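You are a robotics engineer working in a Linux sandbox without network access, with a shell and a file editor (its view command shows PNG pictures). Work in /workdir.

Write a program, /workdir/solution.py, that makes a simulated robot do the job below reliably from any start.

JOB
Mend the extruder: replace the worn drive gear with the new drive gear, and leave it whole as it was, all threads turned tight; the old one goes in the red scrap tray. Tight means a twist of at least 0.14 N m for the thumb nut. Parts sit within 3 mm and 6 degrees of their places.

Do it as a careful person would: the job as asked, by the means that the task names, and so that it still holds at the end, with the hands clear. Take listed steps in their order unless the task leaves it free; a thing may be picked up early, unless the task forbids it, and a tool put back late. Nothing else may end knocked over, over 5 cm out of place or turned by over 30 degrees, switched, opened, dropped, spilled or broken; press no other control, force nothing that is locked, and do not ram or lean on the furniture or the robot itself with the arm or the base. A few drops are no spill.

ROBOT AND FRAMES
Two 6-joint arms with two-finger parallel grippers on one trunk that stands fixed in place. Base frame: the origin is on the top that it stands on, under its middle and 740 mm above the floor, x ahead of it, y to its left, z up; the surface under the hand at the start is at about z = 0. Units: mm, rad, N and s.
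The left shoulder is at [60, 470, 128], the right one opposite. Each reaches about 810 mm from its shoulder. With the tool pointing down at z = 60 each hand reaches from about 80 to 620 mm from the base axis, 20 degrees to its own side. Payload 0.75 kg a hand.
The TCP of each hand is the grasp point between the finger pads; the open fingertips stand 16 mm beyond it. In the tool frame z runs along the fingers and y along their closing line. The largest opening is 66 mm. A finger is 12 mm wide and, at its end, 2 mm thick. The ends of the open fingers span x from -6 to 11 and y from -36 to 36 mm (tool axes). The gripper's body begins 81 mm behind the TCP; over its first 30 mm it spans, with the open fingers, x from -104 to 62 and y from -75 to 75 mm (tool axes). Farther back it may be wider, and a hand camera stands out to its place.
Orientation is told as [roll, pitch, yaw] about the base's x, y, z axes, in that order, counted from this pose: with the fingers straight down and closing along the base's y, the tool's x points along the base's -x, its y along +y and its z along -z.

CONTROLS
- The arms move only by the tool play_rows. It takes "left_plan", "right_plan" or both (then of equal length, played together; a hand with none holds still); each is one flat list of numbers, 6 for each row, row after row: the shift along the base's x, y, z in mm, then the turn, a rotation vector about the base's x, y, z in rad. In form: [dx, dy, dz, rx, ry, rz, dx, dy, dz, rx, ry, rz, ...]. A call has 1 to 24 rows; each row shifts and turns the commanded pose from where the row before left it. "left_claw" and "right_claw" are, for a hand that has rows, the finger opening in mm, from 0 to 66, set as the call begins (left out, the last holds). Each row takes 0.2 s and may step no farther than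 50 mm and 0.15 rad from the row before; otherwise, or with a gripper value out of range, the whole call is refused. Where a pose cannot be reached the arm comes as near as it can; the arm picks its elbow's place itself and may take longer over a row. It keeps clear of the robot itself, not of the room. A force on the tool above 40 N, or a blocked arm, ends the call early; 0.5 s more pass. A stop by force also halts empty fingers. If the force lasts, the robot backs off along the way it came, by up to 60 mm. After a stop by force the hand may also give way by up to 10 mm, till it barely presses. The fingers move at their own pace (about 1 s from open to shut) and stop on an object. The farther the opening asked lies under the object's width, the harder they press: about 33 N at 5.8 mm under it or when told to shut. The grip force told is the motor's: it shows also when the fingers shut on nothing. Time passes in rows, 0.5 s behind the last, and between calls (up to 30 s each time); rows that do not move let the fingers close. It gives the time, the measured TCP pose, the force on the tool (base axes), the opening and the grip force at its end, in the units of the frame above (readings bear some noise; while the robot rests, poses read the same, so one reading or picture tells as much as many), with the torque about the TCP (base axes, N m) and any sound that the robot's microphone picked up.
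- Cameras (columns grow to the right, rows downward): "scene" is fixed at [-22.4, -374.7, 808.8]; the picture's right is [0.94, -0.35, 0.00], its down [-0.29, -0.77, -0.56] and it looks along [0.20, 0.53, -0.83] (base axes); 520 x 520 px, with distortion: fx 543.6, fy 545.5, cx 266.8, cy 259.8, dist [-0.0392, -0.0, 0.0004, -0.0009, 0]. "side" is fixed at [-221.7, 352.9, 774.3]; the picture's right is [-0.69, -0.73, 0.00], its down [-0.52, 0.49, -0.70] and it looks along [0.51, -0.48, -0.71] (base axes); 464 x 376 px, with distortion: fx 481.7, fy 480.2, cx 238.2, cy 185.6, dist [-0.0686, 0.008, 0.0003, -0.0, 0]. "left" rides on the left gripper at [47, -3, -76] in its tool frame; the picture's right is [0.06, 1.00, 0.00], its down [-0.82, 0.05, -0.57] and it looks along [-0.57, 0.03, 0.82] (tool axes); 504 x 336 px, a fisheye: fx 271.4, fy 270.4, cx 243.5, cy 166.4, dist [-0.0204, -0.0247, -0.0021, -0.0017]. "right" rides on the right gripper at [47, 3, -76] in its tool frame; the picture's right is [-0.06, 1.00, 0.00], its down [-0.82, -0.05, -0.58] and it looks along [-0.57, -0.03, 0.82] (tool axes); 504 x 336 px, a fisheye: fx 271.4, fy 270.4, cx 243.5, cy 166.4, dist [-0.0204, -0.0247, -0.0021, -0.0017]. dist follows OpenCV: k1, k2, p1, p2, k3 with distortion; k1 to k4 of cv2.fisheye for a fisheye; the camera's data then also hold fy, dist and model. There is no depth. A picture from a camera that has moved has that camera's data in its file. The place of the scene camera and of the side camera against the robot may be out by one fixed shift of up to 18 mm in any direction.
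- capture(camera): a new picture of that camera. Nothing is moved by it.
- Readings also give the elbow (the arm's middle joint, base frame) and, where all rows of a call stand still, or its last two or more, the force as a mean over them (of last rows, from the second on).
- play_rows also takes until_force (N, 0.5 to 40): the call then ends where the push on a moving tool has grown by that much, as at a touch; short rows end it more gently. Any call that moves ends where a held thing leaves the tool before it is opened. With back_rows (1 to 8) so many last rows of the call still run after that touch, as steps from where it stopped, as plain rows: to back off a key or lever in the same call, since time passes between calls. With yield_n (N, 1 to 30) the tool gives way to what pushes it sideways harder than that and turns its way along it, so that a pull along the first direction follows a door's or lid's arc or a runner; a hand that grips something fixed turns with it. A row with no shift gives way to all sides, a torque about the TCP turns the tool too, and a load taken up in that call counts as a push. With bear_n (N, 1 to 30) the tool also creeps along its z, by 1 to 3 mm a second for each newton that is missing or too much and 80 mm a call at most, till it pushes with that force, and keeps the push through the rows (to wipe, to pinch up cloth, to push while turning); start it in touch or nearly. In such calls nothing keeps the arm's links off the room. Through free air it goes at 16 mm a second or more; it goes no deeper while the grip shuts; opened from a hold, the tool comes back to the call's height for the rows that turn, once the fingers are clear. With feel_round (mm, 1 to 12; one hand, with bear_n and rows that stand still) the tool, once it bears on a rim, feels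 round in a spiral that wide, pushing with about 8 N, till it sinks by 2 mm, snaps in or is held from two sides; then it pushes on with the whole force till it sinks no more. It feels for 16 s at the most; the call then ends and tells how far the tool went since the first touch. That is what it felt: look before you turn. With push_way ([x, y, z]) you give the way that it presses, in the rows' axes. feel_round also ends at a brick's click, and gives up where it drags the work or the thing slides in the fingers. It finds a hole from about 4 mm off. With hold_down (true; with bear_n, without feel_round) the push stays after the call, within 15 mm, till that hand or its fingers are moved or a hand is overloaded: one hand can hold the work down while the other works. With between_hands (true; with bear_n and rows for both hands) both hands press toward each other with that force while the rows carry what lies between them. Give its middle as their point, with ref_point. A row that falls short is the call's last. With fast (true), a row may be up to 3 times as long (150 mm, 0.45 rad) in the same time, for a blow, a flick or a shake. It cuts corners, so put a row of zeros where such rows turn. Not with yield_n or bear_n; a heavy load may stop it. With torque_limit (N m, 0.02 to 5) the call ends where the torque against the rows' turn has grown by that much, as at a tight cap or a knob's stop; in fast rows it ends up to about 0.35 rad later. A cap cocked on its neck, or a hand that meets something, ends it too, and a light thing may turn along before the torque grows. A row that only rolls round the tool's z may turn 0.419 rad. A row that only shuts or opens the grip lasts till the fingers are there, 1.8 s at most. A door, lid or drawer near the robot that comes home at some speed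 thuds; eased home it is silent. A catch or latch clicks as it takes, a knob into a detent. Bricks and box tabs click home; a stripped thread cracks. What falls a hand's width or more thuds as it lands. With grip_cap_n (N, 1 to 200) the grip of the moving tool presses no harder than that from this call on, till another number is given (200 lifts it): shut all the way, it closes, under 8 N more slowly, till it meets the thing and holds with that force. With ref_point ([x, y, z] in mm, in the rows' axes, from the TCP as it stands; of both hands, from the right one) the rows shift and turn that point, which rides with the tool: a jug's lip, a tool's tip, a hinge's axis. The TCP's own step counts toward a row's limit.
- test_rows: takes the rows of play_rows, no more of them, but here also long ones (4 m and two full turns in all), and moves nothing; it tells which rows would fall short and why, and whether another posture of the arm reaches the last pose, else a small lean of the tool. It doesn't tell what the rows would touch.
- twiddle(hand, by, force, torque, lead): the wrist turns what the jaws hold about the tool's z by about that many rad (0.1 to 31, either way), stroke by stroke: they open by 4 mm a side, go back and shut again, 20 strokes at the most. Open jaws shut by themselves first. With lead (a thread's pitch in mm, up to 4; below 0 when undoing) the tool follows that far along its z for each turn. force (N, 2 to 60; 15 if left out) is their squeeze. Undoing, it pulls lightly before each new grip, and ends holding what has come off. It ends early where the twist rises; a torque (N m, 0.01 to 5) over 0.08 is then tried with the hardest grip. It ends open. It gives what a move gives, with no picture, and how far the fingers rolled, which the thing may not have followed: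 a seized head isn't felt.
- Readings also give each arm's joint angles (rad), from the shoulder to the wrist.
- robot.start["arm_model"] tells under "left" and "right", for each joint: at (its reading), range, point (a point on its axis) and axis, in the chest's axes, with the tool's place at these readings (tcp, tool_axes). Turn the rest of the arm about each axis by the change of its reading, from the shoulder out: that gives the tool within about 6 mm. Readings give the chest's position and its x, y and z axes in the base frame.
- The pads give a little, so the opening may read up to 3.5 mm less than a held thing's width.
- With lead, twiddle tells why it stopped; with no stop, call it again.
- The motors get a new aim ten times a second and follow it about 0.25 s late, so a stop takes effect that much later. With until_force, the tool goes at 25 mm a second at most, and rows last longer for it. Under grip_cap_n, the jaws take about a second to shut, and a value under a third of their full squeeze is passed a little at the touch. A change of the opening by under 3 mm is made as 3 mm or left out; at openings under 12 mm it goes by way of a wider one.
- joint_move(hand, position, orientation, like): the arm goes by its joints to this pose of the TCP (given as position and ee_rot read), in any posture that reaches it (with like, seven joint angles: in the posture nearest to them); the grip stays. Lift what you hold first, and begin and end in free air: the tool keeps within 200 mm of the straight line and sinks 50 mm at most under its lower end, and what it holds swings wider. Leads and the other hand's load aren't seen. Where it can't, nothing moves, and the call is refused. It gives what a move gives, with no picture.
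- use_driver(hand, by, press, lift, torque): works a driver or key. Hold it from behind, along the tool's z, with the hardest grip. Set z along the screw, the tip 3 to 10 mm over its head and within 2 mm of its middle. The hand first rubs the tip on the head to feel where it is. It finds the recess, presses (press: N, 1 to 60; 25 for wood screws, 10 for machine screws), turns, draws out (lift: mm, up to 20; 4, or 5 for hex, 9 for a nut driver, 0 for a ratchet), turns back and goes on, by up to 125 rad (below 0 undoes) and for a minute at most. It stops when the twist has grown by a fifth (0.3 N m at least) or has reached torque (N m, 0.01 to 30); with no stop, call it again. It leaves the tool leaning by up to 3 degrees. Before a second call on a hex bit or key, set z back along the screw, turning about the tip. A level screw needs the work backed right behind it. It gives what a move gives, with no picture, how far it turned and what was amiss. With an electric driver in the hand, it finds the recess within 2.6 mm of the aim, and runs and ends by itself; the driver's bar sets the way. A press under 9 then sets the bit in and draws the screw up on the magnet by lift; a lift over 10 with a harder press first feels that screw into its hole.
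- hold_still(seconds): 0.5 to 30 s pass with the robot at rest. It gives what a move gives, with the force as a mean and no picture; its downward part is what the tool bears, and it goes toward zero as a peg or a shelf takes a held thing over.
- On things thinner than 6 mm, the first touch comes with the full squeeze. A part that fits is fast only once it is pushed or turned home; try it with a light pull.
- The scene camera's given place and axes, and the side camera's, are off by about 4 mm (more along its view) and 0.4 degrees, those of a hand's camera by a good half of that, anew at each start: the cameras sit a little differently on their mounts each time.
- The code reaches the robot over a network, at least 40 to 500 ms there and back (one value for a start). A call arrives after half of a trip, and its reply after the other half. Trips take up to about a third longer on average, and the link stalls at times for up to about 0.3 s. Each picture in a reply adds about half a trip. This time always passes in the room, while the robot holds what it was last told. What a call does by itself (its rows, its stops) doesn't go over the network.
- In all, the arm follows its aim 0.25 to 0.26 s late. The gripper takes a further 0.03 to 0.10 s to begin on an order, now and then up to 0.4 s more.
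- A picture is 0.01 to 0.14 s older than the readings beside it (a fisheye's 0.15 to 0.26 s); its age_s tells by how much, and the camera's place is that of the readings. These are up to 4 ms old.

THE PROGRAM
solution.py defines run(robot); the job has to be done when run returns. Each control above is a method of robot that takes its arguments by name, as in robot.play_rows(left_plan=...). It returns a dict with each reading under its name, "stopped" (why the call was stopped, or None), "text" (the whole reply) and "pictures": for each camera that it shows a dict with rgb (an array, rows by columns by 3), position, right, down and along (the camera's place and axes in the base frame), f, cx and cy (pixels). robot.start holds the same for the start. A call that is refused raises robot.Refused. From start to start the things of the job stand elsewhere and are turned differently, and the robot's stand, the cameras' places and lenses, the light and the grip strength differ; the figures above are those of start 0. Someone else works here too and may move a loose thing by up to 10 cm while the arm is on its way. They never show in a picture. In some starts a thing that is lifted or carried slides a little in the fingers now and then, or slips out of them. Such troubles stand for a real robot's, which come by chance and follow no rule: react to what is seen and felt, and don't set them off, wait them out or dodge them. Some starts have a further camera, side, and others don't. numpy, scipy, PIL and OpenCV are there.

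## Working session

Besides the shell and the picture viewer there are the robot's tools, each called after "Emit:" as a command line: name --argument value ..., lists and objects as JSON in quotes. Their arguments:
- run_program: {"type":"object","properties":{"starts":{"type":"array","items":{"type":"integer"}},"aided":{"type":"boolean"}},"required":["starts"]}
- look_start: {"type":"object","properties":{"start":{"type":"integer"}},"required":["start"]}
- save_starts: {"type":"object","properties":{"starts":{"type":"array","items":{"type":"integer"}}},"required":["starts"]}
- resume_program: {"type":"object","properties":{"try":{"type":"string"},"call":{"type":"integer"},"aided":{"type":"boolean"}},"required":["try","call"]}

Start 0 reads:
t: 0.0
left_position: [331.3, 122.6, 249.2]
left_ee_rot: [0.018, 0.014, -0.007]
left_contact_force: [-0.7, 0.2, 0.0]
left_moment: [0.0, 0.03, 0.01]
left_opening: 65.9
left_finger_force: 0.1
left_joint angles: [0.908, 0.318, 0.0, 1.072, 0.0, 1.777, 0.901]
left_elbow: [152.8, 351.9, 394.9]
right_position: [326.4, -131.9, 249.9]
right_ee_rot: [-0.014, 0.013, 0.005]
right_contact_force: [0.4, -1.0, 0.0]
right_moment: [-0.04, 0.02, 0.01]
right_opening: 65.9
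right_finger_force: 0.0
right_joint angles: [0.902, 0.272, 0.0, 1.134, 0.0, 1.752, 0.897]
right_elbow: [144.9, -362.1, 401.1]
chest position: [0.1, -0.1, 128.2]
chest axes: [[1.0, -0.0004, 0.0], [0.0004, 1.0, 0.0], [0.0, 0.0, 1.0]]
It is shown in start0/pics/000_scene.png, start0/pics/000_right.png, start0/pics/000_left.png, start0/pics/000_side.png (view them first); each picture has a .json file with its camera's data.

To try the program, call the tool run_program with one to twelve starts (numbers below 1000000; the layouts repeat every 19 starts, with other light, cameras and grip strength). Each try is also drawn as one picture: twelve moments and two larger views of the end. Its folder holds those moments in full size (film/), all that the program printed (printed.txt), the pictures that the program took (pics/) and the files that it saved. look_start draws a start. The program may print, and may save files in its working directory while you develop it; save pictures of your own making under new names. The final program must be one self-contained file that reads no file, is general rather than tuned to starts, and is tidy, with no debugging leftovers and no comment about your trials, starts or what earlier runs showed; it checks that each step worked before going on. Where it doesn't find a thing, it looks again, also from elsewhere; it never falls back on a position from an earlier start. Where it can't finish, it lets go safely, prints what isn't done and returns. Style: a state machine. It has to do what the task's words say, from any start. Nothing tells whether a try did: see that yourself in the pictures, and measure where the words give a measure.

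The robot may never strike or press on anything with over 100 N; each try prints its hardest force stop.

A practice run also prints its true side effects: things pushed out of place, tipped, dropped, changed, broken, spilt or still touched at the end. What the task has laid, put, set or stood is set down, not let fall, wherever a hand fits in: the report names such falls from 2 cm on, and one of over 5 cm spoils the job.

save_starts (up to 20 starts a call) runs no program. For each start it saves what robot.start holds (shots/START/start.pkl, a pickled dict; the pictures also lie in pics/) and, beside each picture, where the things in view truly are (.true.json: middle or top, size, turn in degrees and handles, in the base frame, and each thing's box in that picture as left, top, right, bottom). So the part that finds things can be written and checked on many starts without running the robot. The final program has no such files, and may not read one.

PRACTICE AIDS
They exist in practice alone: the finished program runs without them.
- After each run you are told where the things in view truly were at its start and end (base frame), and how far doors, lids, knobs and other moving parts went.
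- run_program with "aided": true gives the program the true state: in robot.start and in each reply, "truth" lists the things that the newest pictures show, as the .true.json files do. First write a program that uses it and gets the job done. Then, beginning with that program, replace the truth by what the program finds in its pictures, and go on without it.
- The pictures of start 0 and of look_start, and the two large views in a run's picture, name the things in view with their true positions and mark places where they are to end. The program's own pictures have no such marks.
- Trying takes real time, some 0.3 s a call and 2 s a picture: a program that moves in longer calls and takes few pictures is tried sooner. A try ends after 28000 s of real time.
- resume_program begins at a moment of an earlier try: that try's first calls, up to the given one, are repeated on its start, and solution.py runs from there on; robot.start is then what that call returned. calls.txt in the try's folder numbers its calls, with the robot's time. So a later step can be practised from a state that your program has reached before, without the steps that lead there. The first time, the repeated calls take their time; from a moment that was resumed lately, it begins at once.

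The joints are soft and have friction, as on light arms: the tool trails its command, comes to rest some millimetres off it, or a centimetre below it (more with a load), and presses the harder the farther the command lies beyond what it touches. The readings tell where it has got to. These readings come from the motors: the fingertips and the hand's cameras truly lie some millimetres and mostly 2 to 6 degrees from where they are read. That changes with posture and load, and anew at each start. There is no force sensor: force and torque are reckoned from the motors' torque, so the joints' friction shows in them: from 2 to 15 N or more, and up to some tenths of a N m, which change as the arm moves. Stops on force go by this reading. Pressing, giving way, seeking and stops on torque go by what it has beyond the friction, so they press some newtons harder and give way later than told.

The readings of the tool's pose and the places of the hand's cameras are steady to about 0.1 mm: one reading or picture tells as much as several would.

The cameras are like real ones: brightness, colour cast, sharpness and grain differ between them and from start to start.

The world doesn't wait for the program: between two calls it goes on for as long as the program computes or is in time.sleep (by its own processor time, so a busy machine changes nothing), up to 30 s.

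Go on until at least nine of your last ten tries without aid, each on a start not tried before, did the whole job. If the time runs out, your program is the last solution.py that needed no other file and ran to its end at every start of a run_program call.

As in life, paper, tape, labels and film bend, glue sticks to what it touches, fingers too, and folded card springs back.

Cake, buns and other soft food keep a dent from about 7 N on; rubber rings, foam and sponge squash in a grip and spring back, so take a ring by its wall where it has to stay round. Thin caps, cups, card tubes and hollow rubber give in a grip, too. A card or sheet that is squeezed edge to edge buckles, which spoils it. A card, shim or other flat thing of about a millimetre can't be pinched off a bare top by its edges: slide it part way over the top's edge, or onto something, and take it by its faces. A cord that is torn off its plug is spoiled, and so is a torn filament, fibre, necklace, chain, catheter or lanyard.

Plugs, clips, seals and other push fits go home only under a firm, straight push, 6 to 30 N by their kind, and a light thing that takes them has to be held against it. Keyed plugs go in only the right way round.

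```bash
cd /workdir; ls -laR . | head -50; cat start0/pics/*.json; nproc; free -g; python3 -c "import cv2,scipy,numpy,sys;print(cv2.__version__,scipy.__version__,numpy.__version__,sys.version)"
```

```text
.:
total 16
drwxr-xr-x  4 agent agent 4096 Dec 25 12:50 .
drwxr-xr-x 22 root  root  4096 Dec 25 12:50 ..
drwxr-xr-x  2 agent agent 4096 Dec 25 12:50 pics
drwxr-xr-x  3 agent agent 4096 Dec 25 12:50 start0

./pics:
total 8
drwxr-xr-x 2 agent agent 4096 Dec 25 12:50 .
drwxr-xr-x 4 agent agent 4096 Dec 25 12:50 ..

./start0:
total 12
drwxr-xr-x 3 agent agent 4096 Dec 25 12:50 .
drwxr-xr-x 4 agent agent 4096 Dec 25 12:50 ..
drwxr-xr-x 2 agent agent 4096 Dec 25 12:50 pics

./start0/pics:
total 1176
drwxr-xr-x 2 agent agent   4096 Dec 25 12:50 .
drwxr-xr-x 3 agent agent   4096 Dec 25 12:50 ..
-rw-r--r-- 1 agent agent    273 Jan  1  1970 000_left.json
-rw-r--r-- 1 agent agent 269803 Jan  1  1970 000_left.png
-rw-r--r-- 1 agent agent    277 Jan  1  1970 000_right.json
-rw-r--r-- 1 agent agent 231160 Jan  1  1970 000_right.png
-rw-r--r-- 1 agent agent    271 Jan  1  1970 000_scene.json
-rw-r--r-- 1 agent agent 374214 Jan  1  1970 000_scene.png
-rw-r--r-- 1 agent agent    272 Jan  1  1970 000_side.json
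-rw-r--r-- 1 agent agent 297796 Jan  1  1970 000_side.png
{"position": [285.0, 119.2, 326.4], "right": [-0.0545, 0.9983, 0.0197], "down": [0.8249, 0.0339, 0.5642], "along": [0.5626, 0.047, -0.8254], "f": 271.4, "cx": 243.5, "cy": 166.4, "fy": 270.4, "dist": [-0.0204, -0.0247, -0.0021, -0.0017], "model": "fisheye", "age_s": 0.203}{"position": [280.3, -127.8, 326.4], "right": [0.0528, 0.9985, -0.0143], "down": [0.8236, -0.0354, 0.5661], "along": [0.5647, -0.0417, -0.8243], "f": 271.4, "cx": 243.5, "cy": 166.4, "fy": 270.4, "dist": [-0.0204, -0.0247, -0.0021, -0.0017], "model": "fisheye", "age_s": 0.184}{"position": [-22.4, -374.7, 808.8], "right": [0.936, -0.352, 0.0], "down": [-0.2905, -0.7725, -0.5647], "along": [0.1987, 0.5285, -0.8253], "f": 543.6, "cx": 266.8, "cy": 259.8, "fy": 545.5, "dist": [-0.0392, -0.0, 0.0004, -0.0009, 0], "model": "radial", "age_s": 0.028}{"position": [-221.7, 352.9, 774.3], "right": [-0.6886, -0.7251, 0.0], "down": [-0.5182, 0.4922, -0.6994], "along": [0.5072, -0.4817, -0.7147], "f": 481.7, "cx": 238.2, "cy": 185.6, "fy": 480.2, "dist": [-0.0686, 0.008, 0.0003, -0.0, 0], "model": "radial", "age_s": 0.031}2
               total        used        free      shared  buff/cache   available
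Mem:               3           0           3           0           0           3
Swap:              0           0           0
4.12.0 1.16.1 2.3.5 3.13.15 (main, Aug  5 2026, 12:25:43) [GCC 15.3.0]
```

View /workdir/start0/pics/000_scene.png

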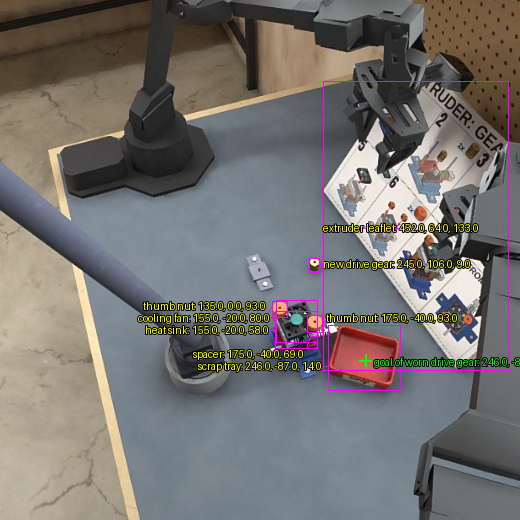

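View /workdir/start0/pics/000_right.png

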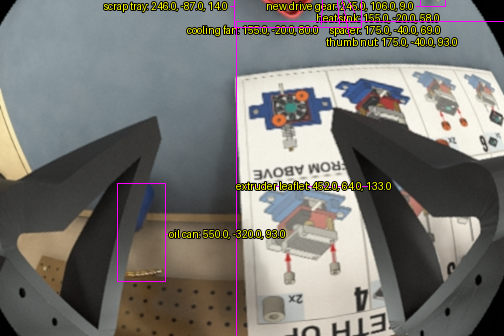

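View /workdir/start0/pics/000_left.png

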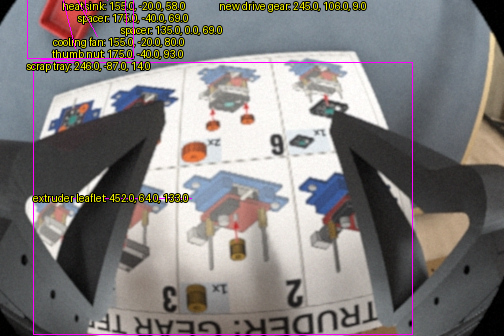

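View /workdir/start0/pics/000_side.png

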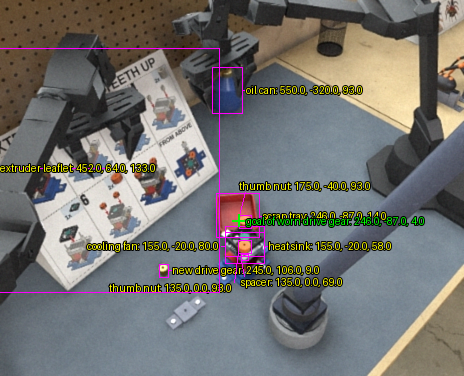

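Emit:
save_starts --starts '[0,1,2,3,4,5,6,7,8,9,10,11,12,13,14,15,16,17,18]'

```text
shots/0: start.pkl, pics/000_scene.true.json, pics/000_right.true.json, pics/000_left.true.json, pics/000_side.true.json
shots/1: start.pkl, pics/000_scene.true.json, pics/000_right.true.json, pics/000_left.true.json, pics/000_side.true.json
shots/2: start.pkl, pics/000_scene.true.json, pics/000_right.true.json, pics/000_left.true.json, pics/000_side.true.json
shots/3: start.pkl, pics/000_scene.true.json, pics/000_right.true.json, pics/000_left.true.json, pics/000_side.true.json
shots/4: start.pkl, pics/000_scene.true.json, pics/000_right.true.json, pics/000_left.true.json, pics/000_side.true.json
shots/5: start.pkl, pics/000_scene.true.json, pics/000_right.true.json, pics/000_left.true.json, pics/000_side.true.json
shots/6: start.pkl, pics/000_scene.true.json, pics/000_right.true.json, pics/000_left.true.json, pics/000_side.true.json
shots/7: start.pkl, pics/000_scene.true.json, pics/000_right.true.json, pics/000_left.true.json, pics/000_side.true.json
shots/8: start.pkl, pics/000_scene.true.json, pics/000_right.true.json, pics/000_left.true.json, pics/000_side.true.json
shots/9: start.pkl, pics/000_scene.true.json, pics/000_right.true.json, pics/000_left.true.json, pics/000_side.true.json
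shots/10: start.pkl, pics/000_scene.true.json, pics/000_right.true.json, pics/000_left.true.json, pics/000_side.true.json
shots/11: start.pkl, pics/000_scene.true.json, pics/000_right.true.json, pics/000_left.true.json, pics/000_side.true.json
shots/12: start.pkl, pics/000_scene.true.json, pics/000_right.true.json, pics/000_left.true.json, pics/000_side.true.json
shots/13: start.pkl, pics/000_scene.true.json, pics/000_right.true.json, pics/000_left.true.json, pics/000_side.true.json
shots/14: start.pkl, pics/000_scene.true.json, pics/000_right.true.json, pics/000_left.true.json, pics/000_side.true.json
shots/15: start.pkl, pics/000_scene.true.json, pics/000_right.true.json, pics/000_left.true.json, pics/000_side.true.json
shots/16: start.pkl, pics/000_scene.true.json, pics/000_right.true.json, pics/000_left.true.json, pics/000_side.true.json
shots/17: start.pkl, pics/000_scene.true.json, pics/000_right.true.json, pics/000_left.true.json, pics/000_side.true.json
shots/18: start.pkl, pics/000_scene.true.json, pics/000_right.true.json, pics/000_left.true.json, pics/000_side.true.json
```

```bash
cd /workdir; ls -la shots/0 shots/0/pics; for c in scene side left; do echo; echo $c; cat shots/0/pics/000_$c.true.json; done; python3 -c "
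import pickle
s=pickle.load(open('shots/0/start.pkl','rb'))
for k,v in s.items():
    if k=='pictures':
        for c,p in v.items(): print(c,{a:(b if a!='rgb' else b.shape) for a,b in p.items()})
    else: print(k,repr(v))
"
```

```text
shots/0:
total 2316
drwxr-xr-x  3 agent agent    4096 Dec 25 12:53 .
drwxr-xr-x 21 agent agent    4096 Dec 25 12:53 ..
drwxr-xr-x  2 agent agent    4096 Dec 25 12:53 pics
-rw-r--r--  1 agent agent 2356090 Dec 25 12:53 start.pkl

shots/0/pics:
total 1196
drwxr-xr-x 2 agent agent   4096 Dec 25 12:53 .
drwxr-xr-x 3 agent agent   4096 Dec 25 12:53 ..
-rw-r--r-- 1 agent agent    273 Jan  1  1970 000_left.json
-rw-r--r-- 1 agent agent 270745 Jan  1  1970 000_left.png
-rw-r--r-- 1 agent agent   1749 Jan  1  1970 000_left.true.json
-rw-r--r-- 1 agent agent    277 Jan  1  1970 000_right.json
-rw-r--r-- 1 agent agent 226709 Jan  1  1970 000_right.png
-rw-r--r-- 1 agent agent   1755 Jan  1  1970 000_right.true.json
-rw-r--r-- 1 agent agent    271 Jan  1  1970 000_scene.json
-rw-r--r-- 1 agent agent 377841 Jan  1  1970 000_scene.png
-rw-r--r-- 1 agent agent   1755 Jan  1  1970 000_scene.true.json
-rw-r--r-- 1 agent agent    272 Jan  1  1970 000_side.json
-rw-r--r-- 1 agent agent 295344 Jan  1  1970 000_side.png
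-rw-r--r-- 1 agent agent   1782 Jan  1  1970 000_side.true.json

scene
{"time_s": 0.0, "things": [{"name": "new drive gear", "centre": [245.0, 106.0, 9.0], "size": [16.0, 16.0, 18.0], "yaw": -60.0, "tilt": 0, "foot_top_z": [0.0, 18.0], "box": [309, 258, 319, 272]}, {"name": "heat sink", "centre": [155.0, -20.0, 58.0], "size": [50.0, 50.0, 12.0], "yaw": -90.0, "tilt": 0, "foot_top_z": [52.0, 64.0], "box": [275, 311, 317, 348]}, {"name": "spacer", "centre": [175.0, -40.0, 69.0], "size": [12.0, 12.0, 11.0], "yaw": -90.0, "tilt": 0, "foot_top_z": [64.0, 75.0], "box": [310, 332, 317, 336]}, {"name": "spacer", "centre": [135.0, 0.0, 69.0], "size": [12.0, 12.0, 11.0], "yaw": -90.0, "tilt": 0, "foot_top_z": [64.0, 75.0]}, {"name": "cooling fan", "centre": [155.0, -20.0, 80.0], "size": [50.0, 50.0, 11.0], "yaw": -90.0, "tilt": 0, "foot_top_z": [75.0, 86.0], "box": [276, 300, 317, 342]}, {"name": "thumb nut", "centre": [175.0, -40.0, 93.0], "size": [22.0, 22.0, 14.0], "yaw": -90.0, "tilt": 0, "foot_top_z": [86.0, 100.0], "box": [307, 315, 322, 332]}, {"name": "thumb nut", "centre": [135.0, 0.0, 93.0], "size": [22.0, 22.0, 14.0], "yaw": -90.0, "tilt": 0, "foot_top_z": [86.0, 100.0], "box": [272, 301, 287, 317]}, {"name": "red scrap tray", "top": [246.0, -87.0, 4.0], "size": [88.0, 68.0], "yaw": -38.0}, {"name": "extruder leaflet", "centre": [452.0, 64.0, 133.0], "size": [420.0, 193.0, 265.0], "yaw": -84.0, "tilt": 0, "foot_top_z": [0.0, 265.0], "box": [323, 81, 508, 370]}, {"name": "scrap tray", "centre": [246.0, -87.0, 14.0], "size": [100.0, 80.0, 28.0], "yaw": -38.0, "tilt": 0, "foot_top_z": [0.0, 28.0], "box": [328, 325, 400, 390]}, {"name": "oil can", "centre": [550.0, -320.0, 93.0], "size": [186.0, 78.0, 186.0], "yaw": -70.0, "tilt": 0, "foot_top_z": [0.0, 186.0], "handles": [[581.0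, -406.0, 60.0]]}]}
side
{"time_s": 0.0, "things": [{"name": "new drive gear", "centre": [245.0, 106.0, 9.0], "size": [16.0, 16.0, 18.0], "yaw": -60.0, "tilt": 0, "foot_top_z": [0.0, 18.0], "box": [159, 264, 168, 277]}, {"name": "heat sink", "centre": [155.0, -20.0, 58.0], "size": [50.0, 50.0, 12.0], "yaw": -90.0, "tilt": 0, "foot_top_z": [52.0, 64.0], "box": [225, 232, 264, 263]}, {"name": "spacer", "centre": [175.0, -40.0, 69.0], "size": [12.0, 12.0, 11.0], "yaw": -90.0, "tilt": 0, "foot_top_z": [64.0, 75.0]}, {"name": "spacer", "centre": [135.0, 0.0, 69.0], "size": [12.0, 12.0, 11.0], "yaw": -90.0, "tilt": 0, "foot_top_z": [64.0, 75.0], "box": [241, 254, 248, 260]}, {"name": "cooling fan", "centre": [155.0, -20.0, 80.0], "size": [50.0, 50.0, 11.0], "yaw": -90.0, "tilt": 0, "foot_top_z": [75.0, 86.0], "box": [225, 226, 264, 256]}, {"name": "thumb nut", "centre": [175.0, -40.0, 93.0], "size": [22.0, 22.0, 14.0], "yaw": -90.0, "tilt": 0, "foot_top_z": [86.0, 100.0], "box": [239, 215, 251, 228]}, {"name": "thumb nut", "centre": [135.0, 0.0, 93.0], "size": [22.0, 22.0, 14.0], "yaw": -90.0, "tilt": 0, "foot_top_z": [86.0, 100.0], "box": [238, 240, 251, 253]}, {"name": "red scrap tray", "top": [246.0, -87.0, 4.0], "size": [88.0, 68.0], "yaw": -38.0}, {"name": "extruder leaflet", "centre": [452.0, 64.0, 133.0], "size": [420.0, 193.0, 265.0], "yaw": -84.0, "tilt": 0, "foot_top_z": [0.0, 265.0], "box": [-3, 48, 219, 292]}, {"name": "scrap tray", "centre": [246.0, -87.0, 14.0], "size": [100.0, 80.0, 28.0], "yaw": -38.0, "tilt": 0, "foot_top_z": [0.0, 28.0], "box": [216, 193, 259, 237]}, {"name": "oil can", "centre": [550.0, -320.0, 93.0], "size": [186.0, 78.0, 186.0], "yaw": -70.0, "tilt": 0, "foot_top_z": [0.0, 186.0], "handles": [[581.0, -406.0, 60.0]], "box": [212, 67, 242, 113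]}]}
left
{"time_s": 0.0, "things": [{"name": "new drive gear", "centre": [245.0, 106.0, 9.0], "size": [16.0, 16.0, 18.0], "yaw": -60.0, "tilt": 0, "foot_top_z": [0.0, 18.0], "box": [219, -34, 235, -20]}, {"name": "heat sink", "centre": [155.0, -20.0, 58.0], "size": [50.0, 50.0, 12.0], "yaw": -90.0, "tilt": 0, "foot_top_z": [52.0, 64.0], "box": [62, -106, 153, -43]}, {"name": "spacer", "centre": [175.0, -40.0, 69.0], "size": [12.0, 12.0, 11.0], "yaw": -90.0, "tilt": 0, "foot_top_z": [64.0, 75.0], "box": [78, -64, 94, -53]}, {"name": "spacer", "centre": [135.0, 0.0, 69.0], "size": [12.0, 12.0, 11.0], "yaw": -90.0, "tilt": 0, "foot_top_z": [64.0, 75.0], "box": [121, -100, 132, -92]}, {"name": "cooling fan", "centre": [155.0, -20.0, 80.0], "size": [50.0, 50.0, 11.0], "yaw": -90.0, "tilt": 0, "foot_top_z": [75.0, 86.0], "box": [53, -103, 142, -43]}, {"name": "thumb nut", "centre": [175.0, -40.0, 93.0], "size": [22.0, 22.0, 14.0], "yaw": -90.0, "tilt": 0, "foot_top_z": [86.0, 100.0], "box": [52, -82, 99, -43]}, {"name": "thumb nut", "centre": [135.0, 0.0, 93.0], "size": [22.0, 22.0, 14.0], "yaw": -90.0, "tilt": 0, "foot_top_z": [86.0, 100.0]}, {"name": "red scrap tray", "top": [246.0, -87.0, 4.0], "size": [88.0, 68.0], "yaw": -38.0}, {"name": "extruder leaflet", "centre": [452.0, 64.0, 133.0], "size": [420.0, 193.0, 265.0], "yaw": -84.0, "tilt": 0, "foot_top_z": [0.0, 265.0], "box": [33, 62, 412, 334]}, {"name": "scrap tray", "centre": [246.0, -87.0, 14.0], "size": [100.0, 80.0, 28.0], "yaw": -38.0, "tilt": 0, "foot_top_z": [0.0, 28.0], "box": [27, -61, 133, 58]}, {"name": "oil can", "centre": [550.0, -320.0, 93.0], "size": [186.0, 78.0, 186.0], "yaw": -70.0, "tilt": 0, "foot_top_z": [0.0, 186.0], "handles": [[581.0, -406.0, 60.0]]}]}stopped None
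text 't: 0.0\nleft_position: [331.3, 122.6, 249.2]\nleft_ee_rot: [0.018, 0.014, -0.007]\nleft_contact_force: [-0.7, 0.2, 0.0]\nleft_moment: [0.0, 0.03, 0.01]\nleft_opening: 65.9\nleft_finger_force: 0.1\nleft_joint angles: [0.908, 0.318, 0.0, 1.072, 0.0, 1.777, 0.901]\nleft_elbow: [152.8, 351.9, 394.9]\nright_position: [326.4, -131.9, 249.9]\nright_ee_rot: [-0.014, 0.013, 0.005]\nright_contact_force: [0.4, -1.0, 0.0]\nright_moment: [-0.04, 0.02, 0.01]\nright_opening: 65.9\nright_finger_force: 0.0\nright_joint angles: [0.902, 0.272, 0.0, 1.134, 0.0, 1.752, 0.897]\nright_elbow: [144.9, -362.1, 401.1]\nchest position: [0.1, -0.1, 128.2]\nchest axes: [[1.0, -0.0004, 0.0], [0.0004, 1.0, 0.0], [0.0, 0.0, 1.0]]'
t 0.0
left_position [331.3, 122.6, 249.2]
left_ee_rot [0.018, 0.014, -0.007]
left_contact_force [-0.7, 0.2, 0.0]
left_moment [0.0, 0.03, 0.01]
left_opening 65.9
left_finger_force 0.1
left_joint angles [0.908, 0.318, 0.0, 1.072, 0.0, 1.777, 0.901]
left_elbow [152.8, 351.9, 394.9]
right_position [326.4, -131.9, 249.9]
right_ee_rot [-0.014, 0.013, 0.005]
right_contact_force [0.4, -1.0, 0.0]
right_moment [-0.04, 0.02, 0.01]
right_opening 65.9
right_finger_force 0.0
right_joint angles [0.902, 0.272, 0.0, 1.134, 0.0, 1.752, 0.897]
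right_elbow [144.9, -362.1, 401.1]
chest position [0.1, -0.1, 128.2]
chest axes [[1.0, -0.0004, 0.0], [0.0004, 1.0, 0.0], [0.0, 0.0, 1.0]]
scene {'position': array([ -22.4, -374.7,  808.8]), 'right': array([ 0.936, -0.352,  0.   ]), 'down': array([-0.2905, -0.7725, -0.5647]), 'along': array([ 0.1987,  0.5285, -0.8253]), 'f': 543.6, 'cx': 266.8, 'cy': 259.8, 'fy': 545.5, 'dist': array([-0.0392, -0.    ,  0.0004, -0.0009,  0.    ]), 'model': 'radial', 'age_s': 0.028, 'rgb': (520, 520, 3)}
right {'position': array([ 280.3, -127.8,  326.4]), 'right': array([ 0.0528,  0.9985, -0.0143]), 'down': array([ 0.8236, -0.0354,  0.5661]), 'along': array([ 0.5647, -0.0417, -0.8243]), 'f': 271.4, 'cx': 243.5, 'cy': 166.4, 'fy': 270.4, 'dist': array([-0.0204, -0.0247, -0.0021, -0.0017]), 'model': 'fisheye', 'age_s': 0.184, 'rgb': (336, 504, 3)}
left {'position': array([285. , 119.2, 326.4]), 'right': array([-0.0545,  0.9983,  0.0197]), 'down': array([0.8249, 0.0339, 0.5642]), 'along': array([ 0.5626,  0.047 , -0.8254]), 'f': 271.4, 'cx': 243.5, 'cy': 166.4, 'fy': 270.4, 'dist': array([-0.0204, -0.0247, -0.0021, -0.0017]), 'model': 'fisheye', 'age_s': 0.203, 'rgb': (336, 504, 3)}
side {'position': array([-221.7,  352.9,  774.3]), 'right': array([-0.6886, -0.7251,  0.    ]), 'down': array([-0.5182,  0.4922, -0.6994]), 'along': array([ 0.5072, -0.4817, -0.7147]), 'f': 481.7, 'cx': 238.2, 'cy': 185.6, 'fy': 480.2, 'dist': array([-0.0686,  0.008 ,  0.0003, -0.    ,  0.    ]), 'model': 'radial', 'age_s': 0.031, 'rgb': (376, 464, 3)}
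arm_model {'left': {'at': [0.90775, 0.31695, 0.0, 1.07163, 0.0007, 1.7764, 0.90076], 'range': [[-3.05433, 3.05433], [-1.81514, 1.22173], [0.0, 0.0], [0.03491, 3.10669], [-3.05433, 3.05433], [-1.8326, 2.19911], [-3.05433, 3.05433]], 'point': [[60.0, 470.0, -48.0], [60.0, 470.0, 0.0], [60.0, 470.0, 0.0], [152.4, 351.7, 266.5], [273.5, 196.7, 302.8], [334.0, 119.2, 320.9], [332.5, 121.1, 216.2]], 'axis': [[0.0, 0.0, -1.0], [0.7881, 0.6156, 0.0], [0.0, 0.0, 0.0], [0.7881, 0.6156, 0.0], [-0.6054, 0.775, -0.1812], [0.7882, 0.6155, -0.0007], [0.0149, -0.0179, 0.9997]], 'slides': [False, False, False, False, False, False, False], 'tcp': [331.1, 122.8, 121.2], 'tool_axes': [[-0.9999, 0.0061, 0.0142], [0.0063, 0.9998, 0.0178], [-0.0141, 0.0179, -0.9997]]}, 'right': {'at': [0.90286, 0.27314, 0.0, 1.13446, 0.0007, 1.75318, 0.89623], 'range': [[-3.05433, 3.05433], [-1.81514, 1.22173], [0.0, 0.0], [0.03491, 3.10669], [-3.05433, 3.05433], [-1.8326, 2.19911], [-3.05433, 3.05433]], 'point': [[60.0, -470.0, -48.0], [60.0, -470.0, 0.0], [60.0, -470.0, 0.0], [145.6, -361.5, 272.9], [267.8, -206.5, 305.4], [329.0, -129.0, 321.6], [327.7, -130.6, 216.9]], 'axis': [[0.0, 0.0, 1.0], [-0.7851, 0.6193, 0.0], [0.0, 0.0, 0.0], [-0.7851, 0.6193, 0.0], [0.6111, 0.7747, 0.1625], [-0.7852, 0.6192, 0.0006], [-0.0123, -0.0146, -0.9998]], 'slides': [False, False, False, False, False, False, False], 'tcp': [326.6, -132.0, 121.9], 'tool_axes': [[-0.9999, -0.0059, 0.0116], [-0.006, 0.9999, -0.0145], [-0.0115, -0.0146, -0.9998]]}}
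```

```bash
cd /workdir; python3 -c "
import json,pickle
for i in range(19):
    d=json.load(open(f'shots/{i}/pics/000_scene.true.json'))
    s=pickle.load(open(f'shots/{i}/start.pkl','rb'))
    print('---',i,list(s['pictures']), s['left_position'], s['right_position'], s['arm_model']['left']['point'][1], s['arm_model']['right']['point'][1],s['chest position'],s['pictures']['scene']['position'])
    for t in d['things']:
        print('   ',t['name'],t.get('centre',t.get('top')),t['size'],t['yaw'])
"
python3 -c "
from PIL import Image
ims=[Image.open(f'/workdir/shots/{i}/pics/000_scene.png') for i in range(19)]
for k in range(0,19,6):
    W=Image.new('RGB',(520*3,520*2))
    for j,im in enumerate(ims[k:k+6]): W.paste(im,(520*(j%3),520*(j//3)))
    W.save(f'/tmp/m{k//6}.png')
"
```

```text
--- 0 ['scene', 'right', 'left', 'side'] [331.3, 122.6, 249.2] [326.4, -131.9, 249.9] [60.0, 470.0, 0.0] [60.0, -470.0, 0.0] [0.1, -0.1, 128.2] [ -22.4 -374.7  808.8]
    new drive gear [245.0, 106.0, 9.0] [16.0, 16.0, 18.0] -60.0
    heat sink [155.0, -20.0, 58.0] [50.0, 50.0, 12.0] -90.0
    spacer [175.0, -40.0, 69.0] [12.0, 12.0, 11.0] -90.0
    spacer [135.0, 0.0, 69.0] [12.0, 12.0, 11.0] -90.0
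    cooling fan [155.0, -20.0, 80.0] [50.0, 50.0, 11.0] -90.0
    thumb nut [175.0, -40.0, 93.0] [22.0, 22.0, 14.0] -90.0
    thumb nut [135.0, 0.0, 93.0] [22.0, 22.0, 14.0] -90.0
    red scrap tray [246.0, -87.0, 4.0] [88.0, 68.0] -38.0
    extruder leaflet [452.0, 64.0, 133.0] [420.0, 193.0, 265.0] -84.0
    scrap tray [246.0, -87.0, 14.0] [100.0, 80.0, 28.0] -38.0
    oil can [550.0, -320.0, 93.0] [186.0, 78.0, 186.0] -70.0
--- 1 ['scene', 'right', 'left', 'side'] [327.0, 133.0, 249.4] [333.7, -111.4, 249.2] [60.0, 470.0, 0.0] [60.0, -470.0, 0.0] [-0.0, 0.0, 127.9] [-536.5  666.1  834.2]
    new drive gear [339.0, 45.0, 9.0] [16.0, 16.0, 18.0] -137.0
    heat sink [255.0, 30.0, 58.0] [50.0, 50.0, 12.0] -90.0
    spacer [275.0, 10.0, 69.0] [12.0, 12.0, 11.0] -90.0
    spacer [235.0, 50.0, 69.0] [12.0, 12.0, 11.0] -90.0
    cooling fan [255.0, 30.0, 80.0] [50.0, 50.0, 11.0] -90.0
    thumb nut [275.0, 10.0, 93.0] [22.0, 22.0, 14.0] -90.0
    thumb nut [235.0, 50.0, 93.0] [22.0, 22.0, 14.0] -90.0
    red scrap tray [134.0, -49.0, 4.0] [88.0, 68.0] -120.0
    extruder leaflet [509.0, 111.0, 133.0] [420.0, 193.0, 265.0] -80.0
    scrap tray [134.0, -49.0, 14.0] [100.0, 80.0, 28.0] -120.0
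    oil can [650.0, -270.0, 93.0] [186.0, 78.0, 186.0] -70.0
--- 2 ['scene', 'right', 'left', 'side'] [335.0, 111.8, 249.5] [394.1, -295.2, 250.8] [60.0, 470.0, 0.0] [60.0, -470.0, 0.0] [0.1, -0.1, 128.1] [-131.  -577.1  792.7]
    new drive gear [98.0, -105.0, 9.0] [16.0, 16.0, 18.0] -117.0
    heat sink [255.0, -20.0, 58.0] [50.0, 50.0, 12.0] -90.0
    spacer [275.0, -40.0, 69.0] [12.0, 12.0, 11.0] -90.0
    spacer [235.0, 0.0, 69.0] [12.0, 12.0, 11.0] -90.0
    cooling fan [255.0, -20.0, 80.0] [50.0, 50.0, 11.0] -90.0
    thumb nut [275.0, -40.0, 93.0] [22.0, 22.0, 14.0] -90.0
    thumb nut [235.0, 0.0, 93.0] [22.0, 22.0, 14.0] -90.0
    red scrap tray [368.0, -98.0, 4.0] [88.0, 68.0] -103.0
    extruder leaflet [543.0, 37.0, 133.0] [420.0, 193.0, 265.0] -87.0
    scrap tray [368.0, -98.0, 14.0] [100.0, 80.0, 28.0] -103.0
    oil can [650.0, -320.0, 93.0] [186.0, 78.0, 186.0] -70.0
--- 3 ['scene', 'right', 'left', 'side'] [382.3, 288.0, 250.6] [300.2, -470.3, 324.0] [60.0, 470.0, 0.0] [60.0, -470.0, 0.0] [-0.1, -0.1, 127.8] [-160.1 -531.1  908.8]
    new drive gear [304.0, 50.0, 9.0] [16.0, 16.0, 18.0] 67.0
    heat sink [155.0, 80.0, 58.0] [50.0, 50.0, 12.0] -90.0
    spacer [175.0, 60.0, 69.0] [12.0, 12.0, 11.0] -90.0
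    cooling fan [155.0, 80.0, 80.0] [50.0, 50.0, 11.0] -90.0
    thumb nut [175.0, 60.0, 93.0] [22.0, 22.0, 14.0] -90.0
    thumb nut [135.0, 100.0, 93.0] [22.0, 22.0, 14.0] -90.0
    red scrap tray [161.0, -61.0, 4.0] [88.0, 68.0] 30.0
    extruder leaflet [473.0, 110.0, 133.0] [420.0, 193.0, 265.0] -82.0
    spider abdomen [174.0, -694.0, 54.0] [82.0, 48.0, 48.0] 0.0
    long spider leg [182.0, -764.0, 43.0] [117.0, 11.0, 84.0] 0.0
    pen pot [550.0, -674.0, 49.0] [80.0, 80.0, 98.0] -90.0
    oil can [550.0, -220.0, 93.0] [186.0, 78.0, 186.0] -70.0
--- 4 ['scene', 'right', 'left', 'side'] [392.6, 409.5, 251.1] [300.7, -470.1, 324.0] [60.0, 470.0, 0.0] [60.0, -470.0, 0.0] [0.1, -0.1, 128.0] [ -8.2 836.1 499.2]
    new drive gear [307.0, 186.0, 9.0] [16.0, 16.0, 18.0] -137.0
    heat sink [205.0, 80.0, 58.0] [50.0, 50.0, 12.0] -90.0
    spacer [185.0, 100.0, 69.0] [12.0, 12.0, 11.0] -90.0
    cooling fan [205.0, 80.0, 80.0] [50.0, 50.0, 11.0] -90.0
    thumb nut [225.0, 60.0, 93.0] [22.0, 22.0, 14.0] -90.0
    thumb nut [185.0, 100.0, 93.0] [22.0, 22.0, 14.0] -90.0
    worn drive gear [205.0, 80.0, 40.0] [16.0, 16.0, 18.0] -90.0
    red scrap tray [236.0, -62.0, 4.0] [88.0, 68.0] 145.0
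    spider abdomen [224.0, -694.0, 54.0] [82.0, 48.0, 48.0] 0.0
    extruder leaflet [487.0, 99.0, 133.0] [420.0, 193.0, 265.0] -91.0
    long spider leg [232.0, -764.0, 43.0] [117.0, 11.0, 84.0] 0.0
    short spider leg [223.0, -809.0, 39.0] [99.0, 11.0, 76.0] 0.0
--- 5 ['scene', 'right', 'left', 'side'] [316.8, 157.8, 276.1] [332.9, -114.4, 249.6] [60.0, 470.0, 0.0] [60.0, -470.0, 0.0] [0.0, 0.0, 128.0] [-302.4  473.4  655.9]
    new drive gear [279.0, 162.0, 9.0] [16.0, 16.0, 18.0] 2.0
    heat sink [205.0, 30.0, 58.0] [50.0, 50.0, 12.0] -90.0
    spacer [225.0, 10.0, 69.0] [12.0, 12.0, 11.0] -90.0
    spacer [185.0, 50.0, 69.0] [12.0, 12.0, 11.0] -90.0
    cooling fan [205.0, 30.0, 80.0] [50.0, 50.0, 11.0] -90.0
    thumb nut [225.0, 10.0, 93.0] [22.0, 22.0, 14.0] -90.0
    thumb nut [185.0, 50.0, 93.0] [22.0, 22.0, 14.0] -90.0
    red scrap tray [284.0, -148.0, 4.0] [88.0, 68.0] -78.0
    scrap tray [284.0, -148.0, 14.0] [100.0, 80.0, 28.0] -78.0
    extruder leaflet [481.0, 114.0, 133.0] [420.0, 193.0, 265.0] -89.0
    oil can [600.0, -270.0, 93.0] [186.0, 78.0, 186.0] -70.0
--- 6 ['scene', 'right', 'left', 'side'] [306.8, 176.8, 281.5] [343.4, -76.0, 248.8] [60.0, 470.0, 0.0] [60.0, -470.0, 0.0] [-0.1, 0.2, 128.1] [-358.8 -467.7  645.9]
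    new drive gear [103.0, 137.0, 9.0] [16.0, 16.0, 18.0] 8.0
    heat sink [205.0, 30.0, 58.0] [50.0, 50.0, 12.0] -90.0
    spacer [225.0, 10.0, 69.0] [12.0, 12.0, 11.0] -90.0
    spacer [185.0, 50.0, 69.0] [12.0, 12.0, 11.0] -90.0
    cooling fan [205.0, 30.0, 80.0] [50.0, 50.0, 11.0] -90.0
    thumb nut [225.0, 10.0, 93.0] [22.0, 22.0, 14.0] -90.0
    thumb nut [185.0, 50.0, 93.0] [22.0, 22.0, 14.0] -90.0
    red scrap tray [185.0, -152.0, 4.0] [88.0, 68.0] 38.0
    extruder leaflet [483.0, 133.0, 133.0] [420.0, 193.0, 265.0] -91.0
    scrap tray [185.0, -152.0, 14.0] [100.0, 80.0, 28.0] 38.0
    oil can [600.0, -270.0, 93.0] [186.0, 78.0, 186.0] -70.0
--- 7 ['scene', 'right', 'left', 'side'] [378.1, 373.2, 250.9] [285.7, -25.3, 248.6] [60.0, 470.0, 0.0] [60.0, -470.0, 0.0] [0.1, -0.1, 127.9] [  -8.   884.4 1092.4]
    new drive gear [92.0, 84.0, 9.0] [16.0, 16.0, 18.0] -18.0
    heat sink [255.0, 80.0, 58.0] [50.0, 50.0, 12.0] -90.0
    spacer [275.0, 60.0, 69.0] [12.0, 12.0, 11.0] -90.0
    spacer [235.0, 100.0, 69.0] [12.0, 12.0, 11.0] -90.0
    cooling fan [255.0, 80.0, 80.0] [50.0, 50.0, 11.0] -90.0
    thumb nut [275.0, 60.0, 93.0] [22.0, 22.0, 14.0] -90.0
    thumb nut [235.0, 100.0, 93.0] [22.0, 22.0, 14.0] -90.0
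    worn drive gear [255.0, 80.0, 40.0] [16.0, 16.0, 18.0] -90.0
    red scrap tray [158.0, -23.0, 4.0] [88.0, 68.0] -99.0
    extruder leaflet [469.0, 183.0, 133.0] [420.0, 193.0, 265.0] -107.0
    scrap tray [158.0, -23.0, 14.0] [100.0, 80.0, 28.0] -99.0
--- 8 ['scene', 'right', 'left', 'side'] [319.6, 151.1, 272.2] [309.1, -170.4, 250.7] [60.0, 470.0, 0.0] [60.0, -470.0, 0.0] [0.0, 0.0, 128.1] [-293.1  584.7  612.5]
    new drive gear [86.0, 7.0, 9.0] [16.0, 16.0, 18.0] 165.0
    heat sink [155.0, 30.0, 58.0] [50.0, 50.0, 12.0] -90.0
    spacer [175.0, 10.0, 69.0] [12.0, 12.0, 11.0] -90.0
    spacer [135.0, 50.0, 69.0] [12.0, 12.0, 11.0] -90.0
    cooling fan [155.0, 30.0, 80.0] [50.0, 50.0, 11.0] -90.0
    thumb nut [175.0, 10.0, 93.0] [22.0, 22.0, 14.0] -90.0
    thumb nut [135.0, 50.0, 93.0] [22.0, 22.0, 14.0] -90.0
    red scrap tray [199.0, -203.0, 4.0] [88.0, 68.0] -94.0
    extruder leaflet [412.0, 94.0, 133.0] [420.0, 193.0, 265.0] -92.0
    scrap tray [199.0, -203.0, 14.0] [100.0, 80.0, 28.0] -94.0
    oil can [550.0, -270.0, 93.0] [186.0, 78.0, 186.0] -70.0
--- 9 ['scene', 'right', 'left', 'side'] [396.6, 468.6, 304.5] [271.6, -227.3, 311.5] [60.0, 470.0, 0.0] [60.0, -470.0, 0.0] [0.1, 0.1, 128.0] [  63.2 -762.9  456.7]
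    new drive gear [323.0, -27.0, 9.0] [16.0, 16.0, 18.0] -42.0
    heat sink [255.0, -70.0, 58.0] [50.0, 50.0, 12.0] -90.0
    spacer [275.0, -90.0, 69.0] [12.0, 12.0, 11.0] -90.0
    cooling fan [255.0, -70.0, 80.0] [50.0, 50.0, 11.0] -90.0
    thumb nut [275.0, -90.0, 93.0] [22.0, 22.0, 14.0] -90.0
    thumb nut [235.0, -50.0, 93.0] [22.0, 22.0, 14.0] -90.0
    red scrap tray [136.0, -236.0, 4.0] [88.0, 68.0] -110.0
    scrap tray [136.0, -236.0, 14.0] [100.0, 80.0, 28.0] -110.0
    extruder leaflet [496.0, 20.0, 133.0] [420.0, 193.0, 265.0] -84.0
--- 10 ['scene', 'right', 'left', 'side'] [339.3, 244.3, 250.5] [347.0, -57.5, 248.9] [60.0, 470.0, 0.0] [60.0, -470.0, 0.0] [-0.0, -0.0, 128.0] [ -24.5 -496.5  718.8]
    new drive gear [230.0, 148.0, 7.0] [16.0, 16.0, 18.0] -119.0
    heat sink [255.0, 80.0, 58.0] [50.0, 50.0, 12.0] -90.0
    spacer [275.0, 60.0, 69.0] [12.0, 12.0, 11.0] -90.0
    spacer [235.0, 100.0, 69.0] [12.0, 12.0, 11.0] -90.0
    cooling fan [255.0, 80.0, 80.0] [50.0, 50.0, 11.0] -90.0
    thumb nut [275.0, 60.0, 93.0] [22.0, 22.0, 14.0] -90.0
    thumb nut [235.0, 100.0, 93.0] [22.0, 22.0, 14.0] -90.0
    red scrap tray [161.0, -100.0, 4.0] [88.0, 68.0] -96.0
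    scrap tray [161.0, -100.0, 14.0] [100.0, 80.0, 28.0] -96.0
    extruder leaflet [584.0, 113.0, 133.0] [420.0, 193.0, 265.0] -82.0
    oil can [650.0, -220.0, 93.0] [186.0, 78.0, 186.0] -70.0
--- 11 ['scene', 'right', 'left', 'side'] [321.6, 147.7, 270.6] [312.0, -164.8, 250.3] [60.0, 470.0, 0.0] [60.0, -470.0, 0.0] [0.0, 0.1, 127.9] [-99.6 366.5 821.2]
    new drive gear [170.0, 69.0, 9.0] [16.0, 16.0, 18.0] -173.0
    heat sink [255.0, -20.0, 58.0] [50.0, 50.0, 12.0] -90.0
    spacer [275.0, -40.0, 69.0] [12.0, 12.0, 11.0] -90.0
    spacer [235.0, 0.0, 69.0] [12.0, 12.0, 11.0] -90.0
    cooling fan [255.0, -20.0, 80.0] [50.0, 50.0, 11.0] -90.0
    thumb nut [275.0, -40.0, 93.0] [22.0, 22.0, 14.0] -90.0
    thumb nut [235.0, 0.0, 93.0] [22.0, 22.0, 14.0] -90.0
    red scrap tray [360.0, 13.0, 4.0] [88.0, 68.0] 50.0
    scrap tray [360.0, 13.0, 14.0] [100.0, 80.0, 28.0] 50.0
    extruder leaflet [577.0, 48.0, 133.0] [420.0, 193.0, 265.0] -84.0
    oil can [650.0, -320.0, 93.0] [186.0, 78.0, 186.0] -70.0
--- 12 ['scene', 'right', 'left', 'side'] [287.8, 14.2, 245.4] [349.1, -318.2, 294.9] [60.0, 470.0, 0.0] [60.0, -470.0, 0.0] [-0.1, -0.1, 128.0] [-290.5 -470.6  803.9]
    new drive gear [122.0, -79.0, 9.0] [16.0, 16.0, 18.0] 0.0
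    heat sink [205.0, -20.0, 58.0] [50.0, 50.0, 12.0] -90.0
    spacer [225.0, -40.0, 69.0] [12.0, 12.0, 11.0] -90.0
    cooling fan [205.0, -20.0, 80.0] [50.0, 50.0, 11.0] -90.0
    thumb nut [225.0, -40.0, 93.0] [22.0, 22.0, 14.0] -90.0
    thumb nut [185.0, 0.0, 93.0] [22.0, 22.0, 14.0] -90.0
    red scrap tray [100.0, -168.0, 4.0] [88.0, 68.0] -104.0
    extruder leaflet [459.0, 97.0, 133.0] [420.0, 193.0, 265.0] -107.0
    scrap tray [100.0, -168.0, 14.0] [100.0, 80.0, 28.0] -104.0
    oil can [600.0, -320.0, 93.0] [186.0, 78.0, 186.0] -70.0
--- 13 ['scene', 'right', 'left', 'side'] [395.6, 468.6, 243.6] [399.6, -337.1, 250.8] [60.0, 470.0, 0.0] [60.0, -470.0, 0.0] [0.1, 0.1, 128.0] [-510.8 -743.1  910.6]
    new drive gear [199.0, -121.0, 9.0] [16.0, 16.0, 18.0] -27.0
    heat sink [155.0, -20.0, 58.0] [50.0, 50.0, 12.0] -90.0
    spacer [175.0, -40.0, 69.0] [12.0, 12.0, 11.0] -90.0
    spacer [135.0, 0.0, 69.0] [12.0, 12.0, 11.0] -90.0
    cooling fan [155.0, -20.0, 80.0] [50.0, 50.0, 11.0] -90.0
    thumb nut [175.0, -40.0, 93.0] [22.0, 22.0, 14.0] -90.0
    thumb nut [135.0, 0.0, 93.0] [22.0, 22.0, 14.0] -90.0
    red scrap tray [135.0, -243.0, 4.0] [88.0, 68.0] -70.0
    oil can [550.0, -320.0, 93.0] [186.0, 78.0, 186.0] -70.0
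    scrap tray [135.0, -243.0, 14.0] [100.0, 80.0, 28.0] -70.0
    extruder leaflet [430.0, 69.0, 133.0] [420.0, 193.0, 265.0] -98.0
--- 14 ['scene', 'right', 'left', 'side'] [297.7, 191.8, 250.4] [286.5, -26.9, 248.7] [60.0, 470.0, 0.0] [60.0, -470.0, 0.0] [-0.1, 0.2, 128.0] [-393.  -424.2  630.5]
    new drive gear [124.0, 147.0, 9.0] [16.0, 16.0, 18.0] -146.0
    heat sink [255.0, 80.0, 58.0] [50.0, 50.0, 12.0] -90.0
    spacer [275.0, 60.0, 69.0] [12.0, 12.0, 11.0] -90.0
    spacer [235.0, 100.0, 69.0] [12.0, 12.0, 11.0] -90.0
    cooling fan [255.0, 80.0, 80.0] [50.0, 50.0, 11.0] -90.0
    thumb nut [275.0, 60.0, 93.0] [22.0, 22.0, 14.0] -90.0
    thumb nut [235.0, 100.0, 93.0] [22.0, 22.0, 14.0] -90.0
    red scrap tray [316.0, -153.0, 4.0] [88.0, 68.0] -107.0
    extruder leaflet [458.0, 172.0, 133.0] [420.0, 193.0, 265.0] -97.0
    scrap tray [316.0, -153.0, 14.0] [100.0, 80.0, 28.0] -107.0
--- 15 ['scene', 'right', 'left', 'side'] [263.9, 117.2, 287.0] [330.4, -122.1, 249.7] [60.0, 470.0, 0.0] [60.0, -470.0, 0.0] [0.0, 0.1, 127.9] [-153.4 -747.9  885.8]
    new drive gear [344.0, 153.0, 9.0] [16.0, 16.0, 18.0] 80.0
    heat sink [255.0, 30.0, 58.0] [50.0, 50.0, 12.0] -90.0
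    spacer [275.0, 10.0, 69.0] [12.0, 12.0, 11.0] -90.0
    spacer [235.0, 50.0, 69.0] [12.0, 12.0, 11.0] -90.0
    cooling fan [255.0, 30.0, 80.0] [50.0, 50.0, 11.0] -90.0
    thumb nut [275.0, 10.0, 93.0] [22.0, 22.0, 14.0] -90.0
    thumb nut [235.0, 50.0, 93.0] [22.0, 22.0, 14.0] -90.0
    red scrap tray [342.0, -106.0, 4.0] [88.0, 68.0] -117.0
    scrap tray [342.0, -106.0, 14.0] [100.0, 80.0, 28.0] -117.0
    extruder leaflet [560.0, 62.0, 133.0] [420.0, 193.0, 265.0] -82.0
    oil can [650.0, -270.0, 93.0] [186.0, 78.0, 186.0] -70.0
--- 16 ['scene', 'right', 'left', 'side'] [323.3, 142.3, 250.0] [266.5, -110.1, 289.9] [60.0, 470.0, 0.0] [60.0, -470.0, 0.0] [0.0, 0.0, 127.9] [-207.6  490.   554.8]
    new drive gear [325.0, 180.0, 9.0] [16.0, 16.0, 18.0] -139.0
    heat sink [255.0, -20.0, 58.0] [50.0, 50.0, 12.0] -90.0
    spacer [275.0, -40.0, 69.0] [12.0, 12.0, 11.0] -90.0
    spacer [235.0, 0.0, 69.0] [12.0, 12.0, 11.0] -90.0
    cooling fan [255.0, -20.0, 80.0] [50.0, 50.0, 11.0] -90.0
    thumb nut [275.0, -40.0, 93.0] [22.0, 22.0, 14.0] -90.0
    thumb nut [235.0, 0.0, 93.0] [22.0, 22.0, 14.0] -90.0
    red scrap tray [235.0, -164.0, 4.0] [88.0, 68.0] 60.0
    extruder leaflet [491.0, 24.0, 133.0] [420.0, 193.0, 265.0] -83.0
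    scrap tray [235.0, -164.0, 14.0] [100.0, 80.0, 28.0] 60.0
--- 17 ['scene', 'right', 'left', 'side'] [301.9, 184.1, 250.5] [347.3, -56.9, 248.6] [60.0, 470.0, 0.0] [60.0, -470.0, 0.0] [-0.2, 0.0, 128.2] [-248.9 -468.1  596.1]
    new drive gear [152.0, 47.0, 9.0] [16.0, 16.0, 18.0] 113.0
    heat sink [255.0, 80.0, 58.0] [50.0, 50.0, 12.0] -90.0
    spacer [275.0, 60.0, 69.0] [12.0, 12.0, 11.0] -90.0
    spacer [235.0, 100.0, 69.0] [12.0, 12.0, 11.0] -90.0
    cooling fan [255.0, 80.0, 80.0] [50.0, 50.0, 11.0] -90.0
    thumb nut [275.0, 60.0, 93.0] [22.0, 22.0, 14.0] -90.0
    thumb nut [235.0, 100.0, 93.0] [22.0, 22.0, 14.0] -90.0
    red scrap tray [213.0, -47.0, 4.0] [88.0, 68.0] 66.0
    scrap tray [213.0, -47.0, 14.0] [100.0, 80.0, 28.0] 66.0
    extruder leaflet [583.0, 117.0, 133.0] [420.0, 193.0, 265.0] -90.0
    oil can [650.0, -220.0, 93.0] [186.0, 78.0, 186.0] -70.0
--- 18 ['scene', 'right', 'left', 'side'] [348.1, 231.9, 250.6] [286.4, -31.9, 273.5] [60.0, 470.0, 0.0] [60.0, -470.0, 0.0] [-0.1, 0.2, 128.1] [-174.8 -521.7  610. ]
    new drive gear [230.0, 28.0, 9.0] [16.0, 16.0, 18.0] -5.0
    heat sink [155.0, 80.0, 58.0] [50.0, 50.0, 12.0] -90.0
    spacer [175.0, 60.0, 69.0] [12.0, 12.0, 11.0] -90.0
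    spacer [135.0, 100.0, 69.0] [12.0, 12.0, 11.0] -90.0
    cooling fan [155.0, 80.0, 80.0] [50.0, 50.0, 11.0] -90.0
    thumb nut [175.0, 60.0, 93.0] [22.0, 22.0, 14.0] -90.0
    thumb nut [135.0, 100.0, 93.0] [22.0, 22.0, 14.0] -90.0
    red scrap tray [141.0, -121.0, 4.0] [88.0, 68.0] -149.0
    extruder leaflet [404.0, 203.0, 133.0] [420.0, 193.0, 265.0] -91.0
    scrap tray [141.0, -121.0, 14.0] [100.0, 80.0, 28.0] -149.0
    oil can [550.0, -220.0, 93.0] [186.0, 78.0, 186.0] -70.0
```

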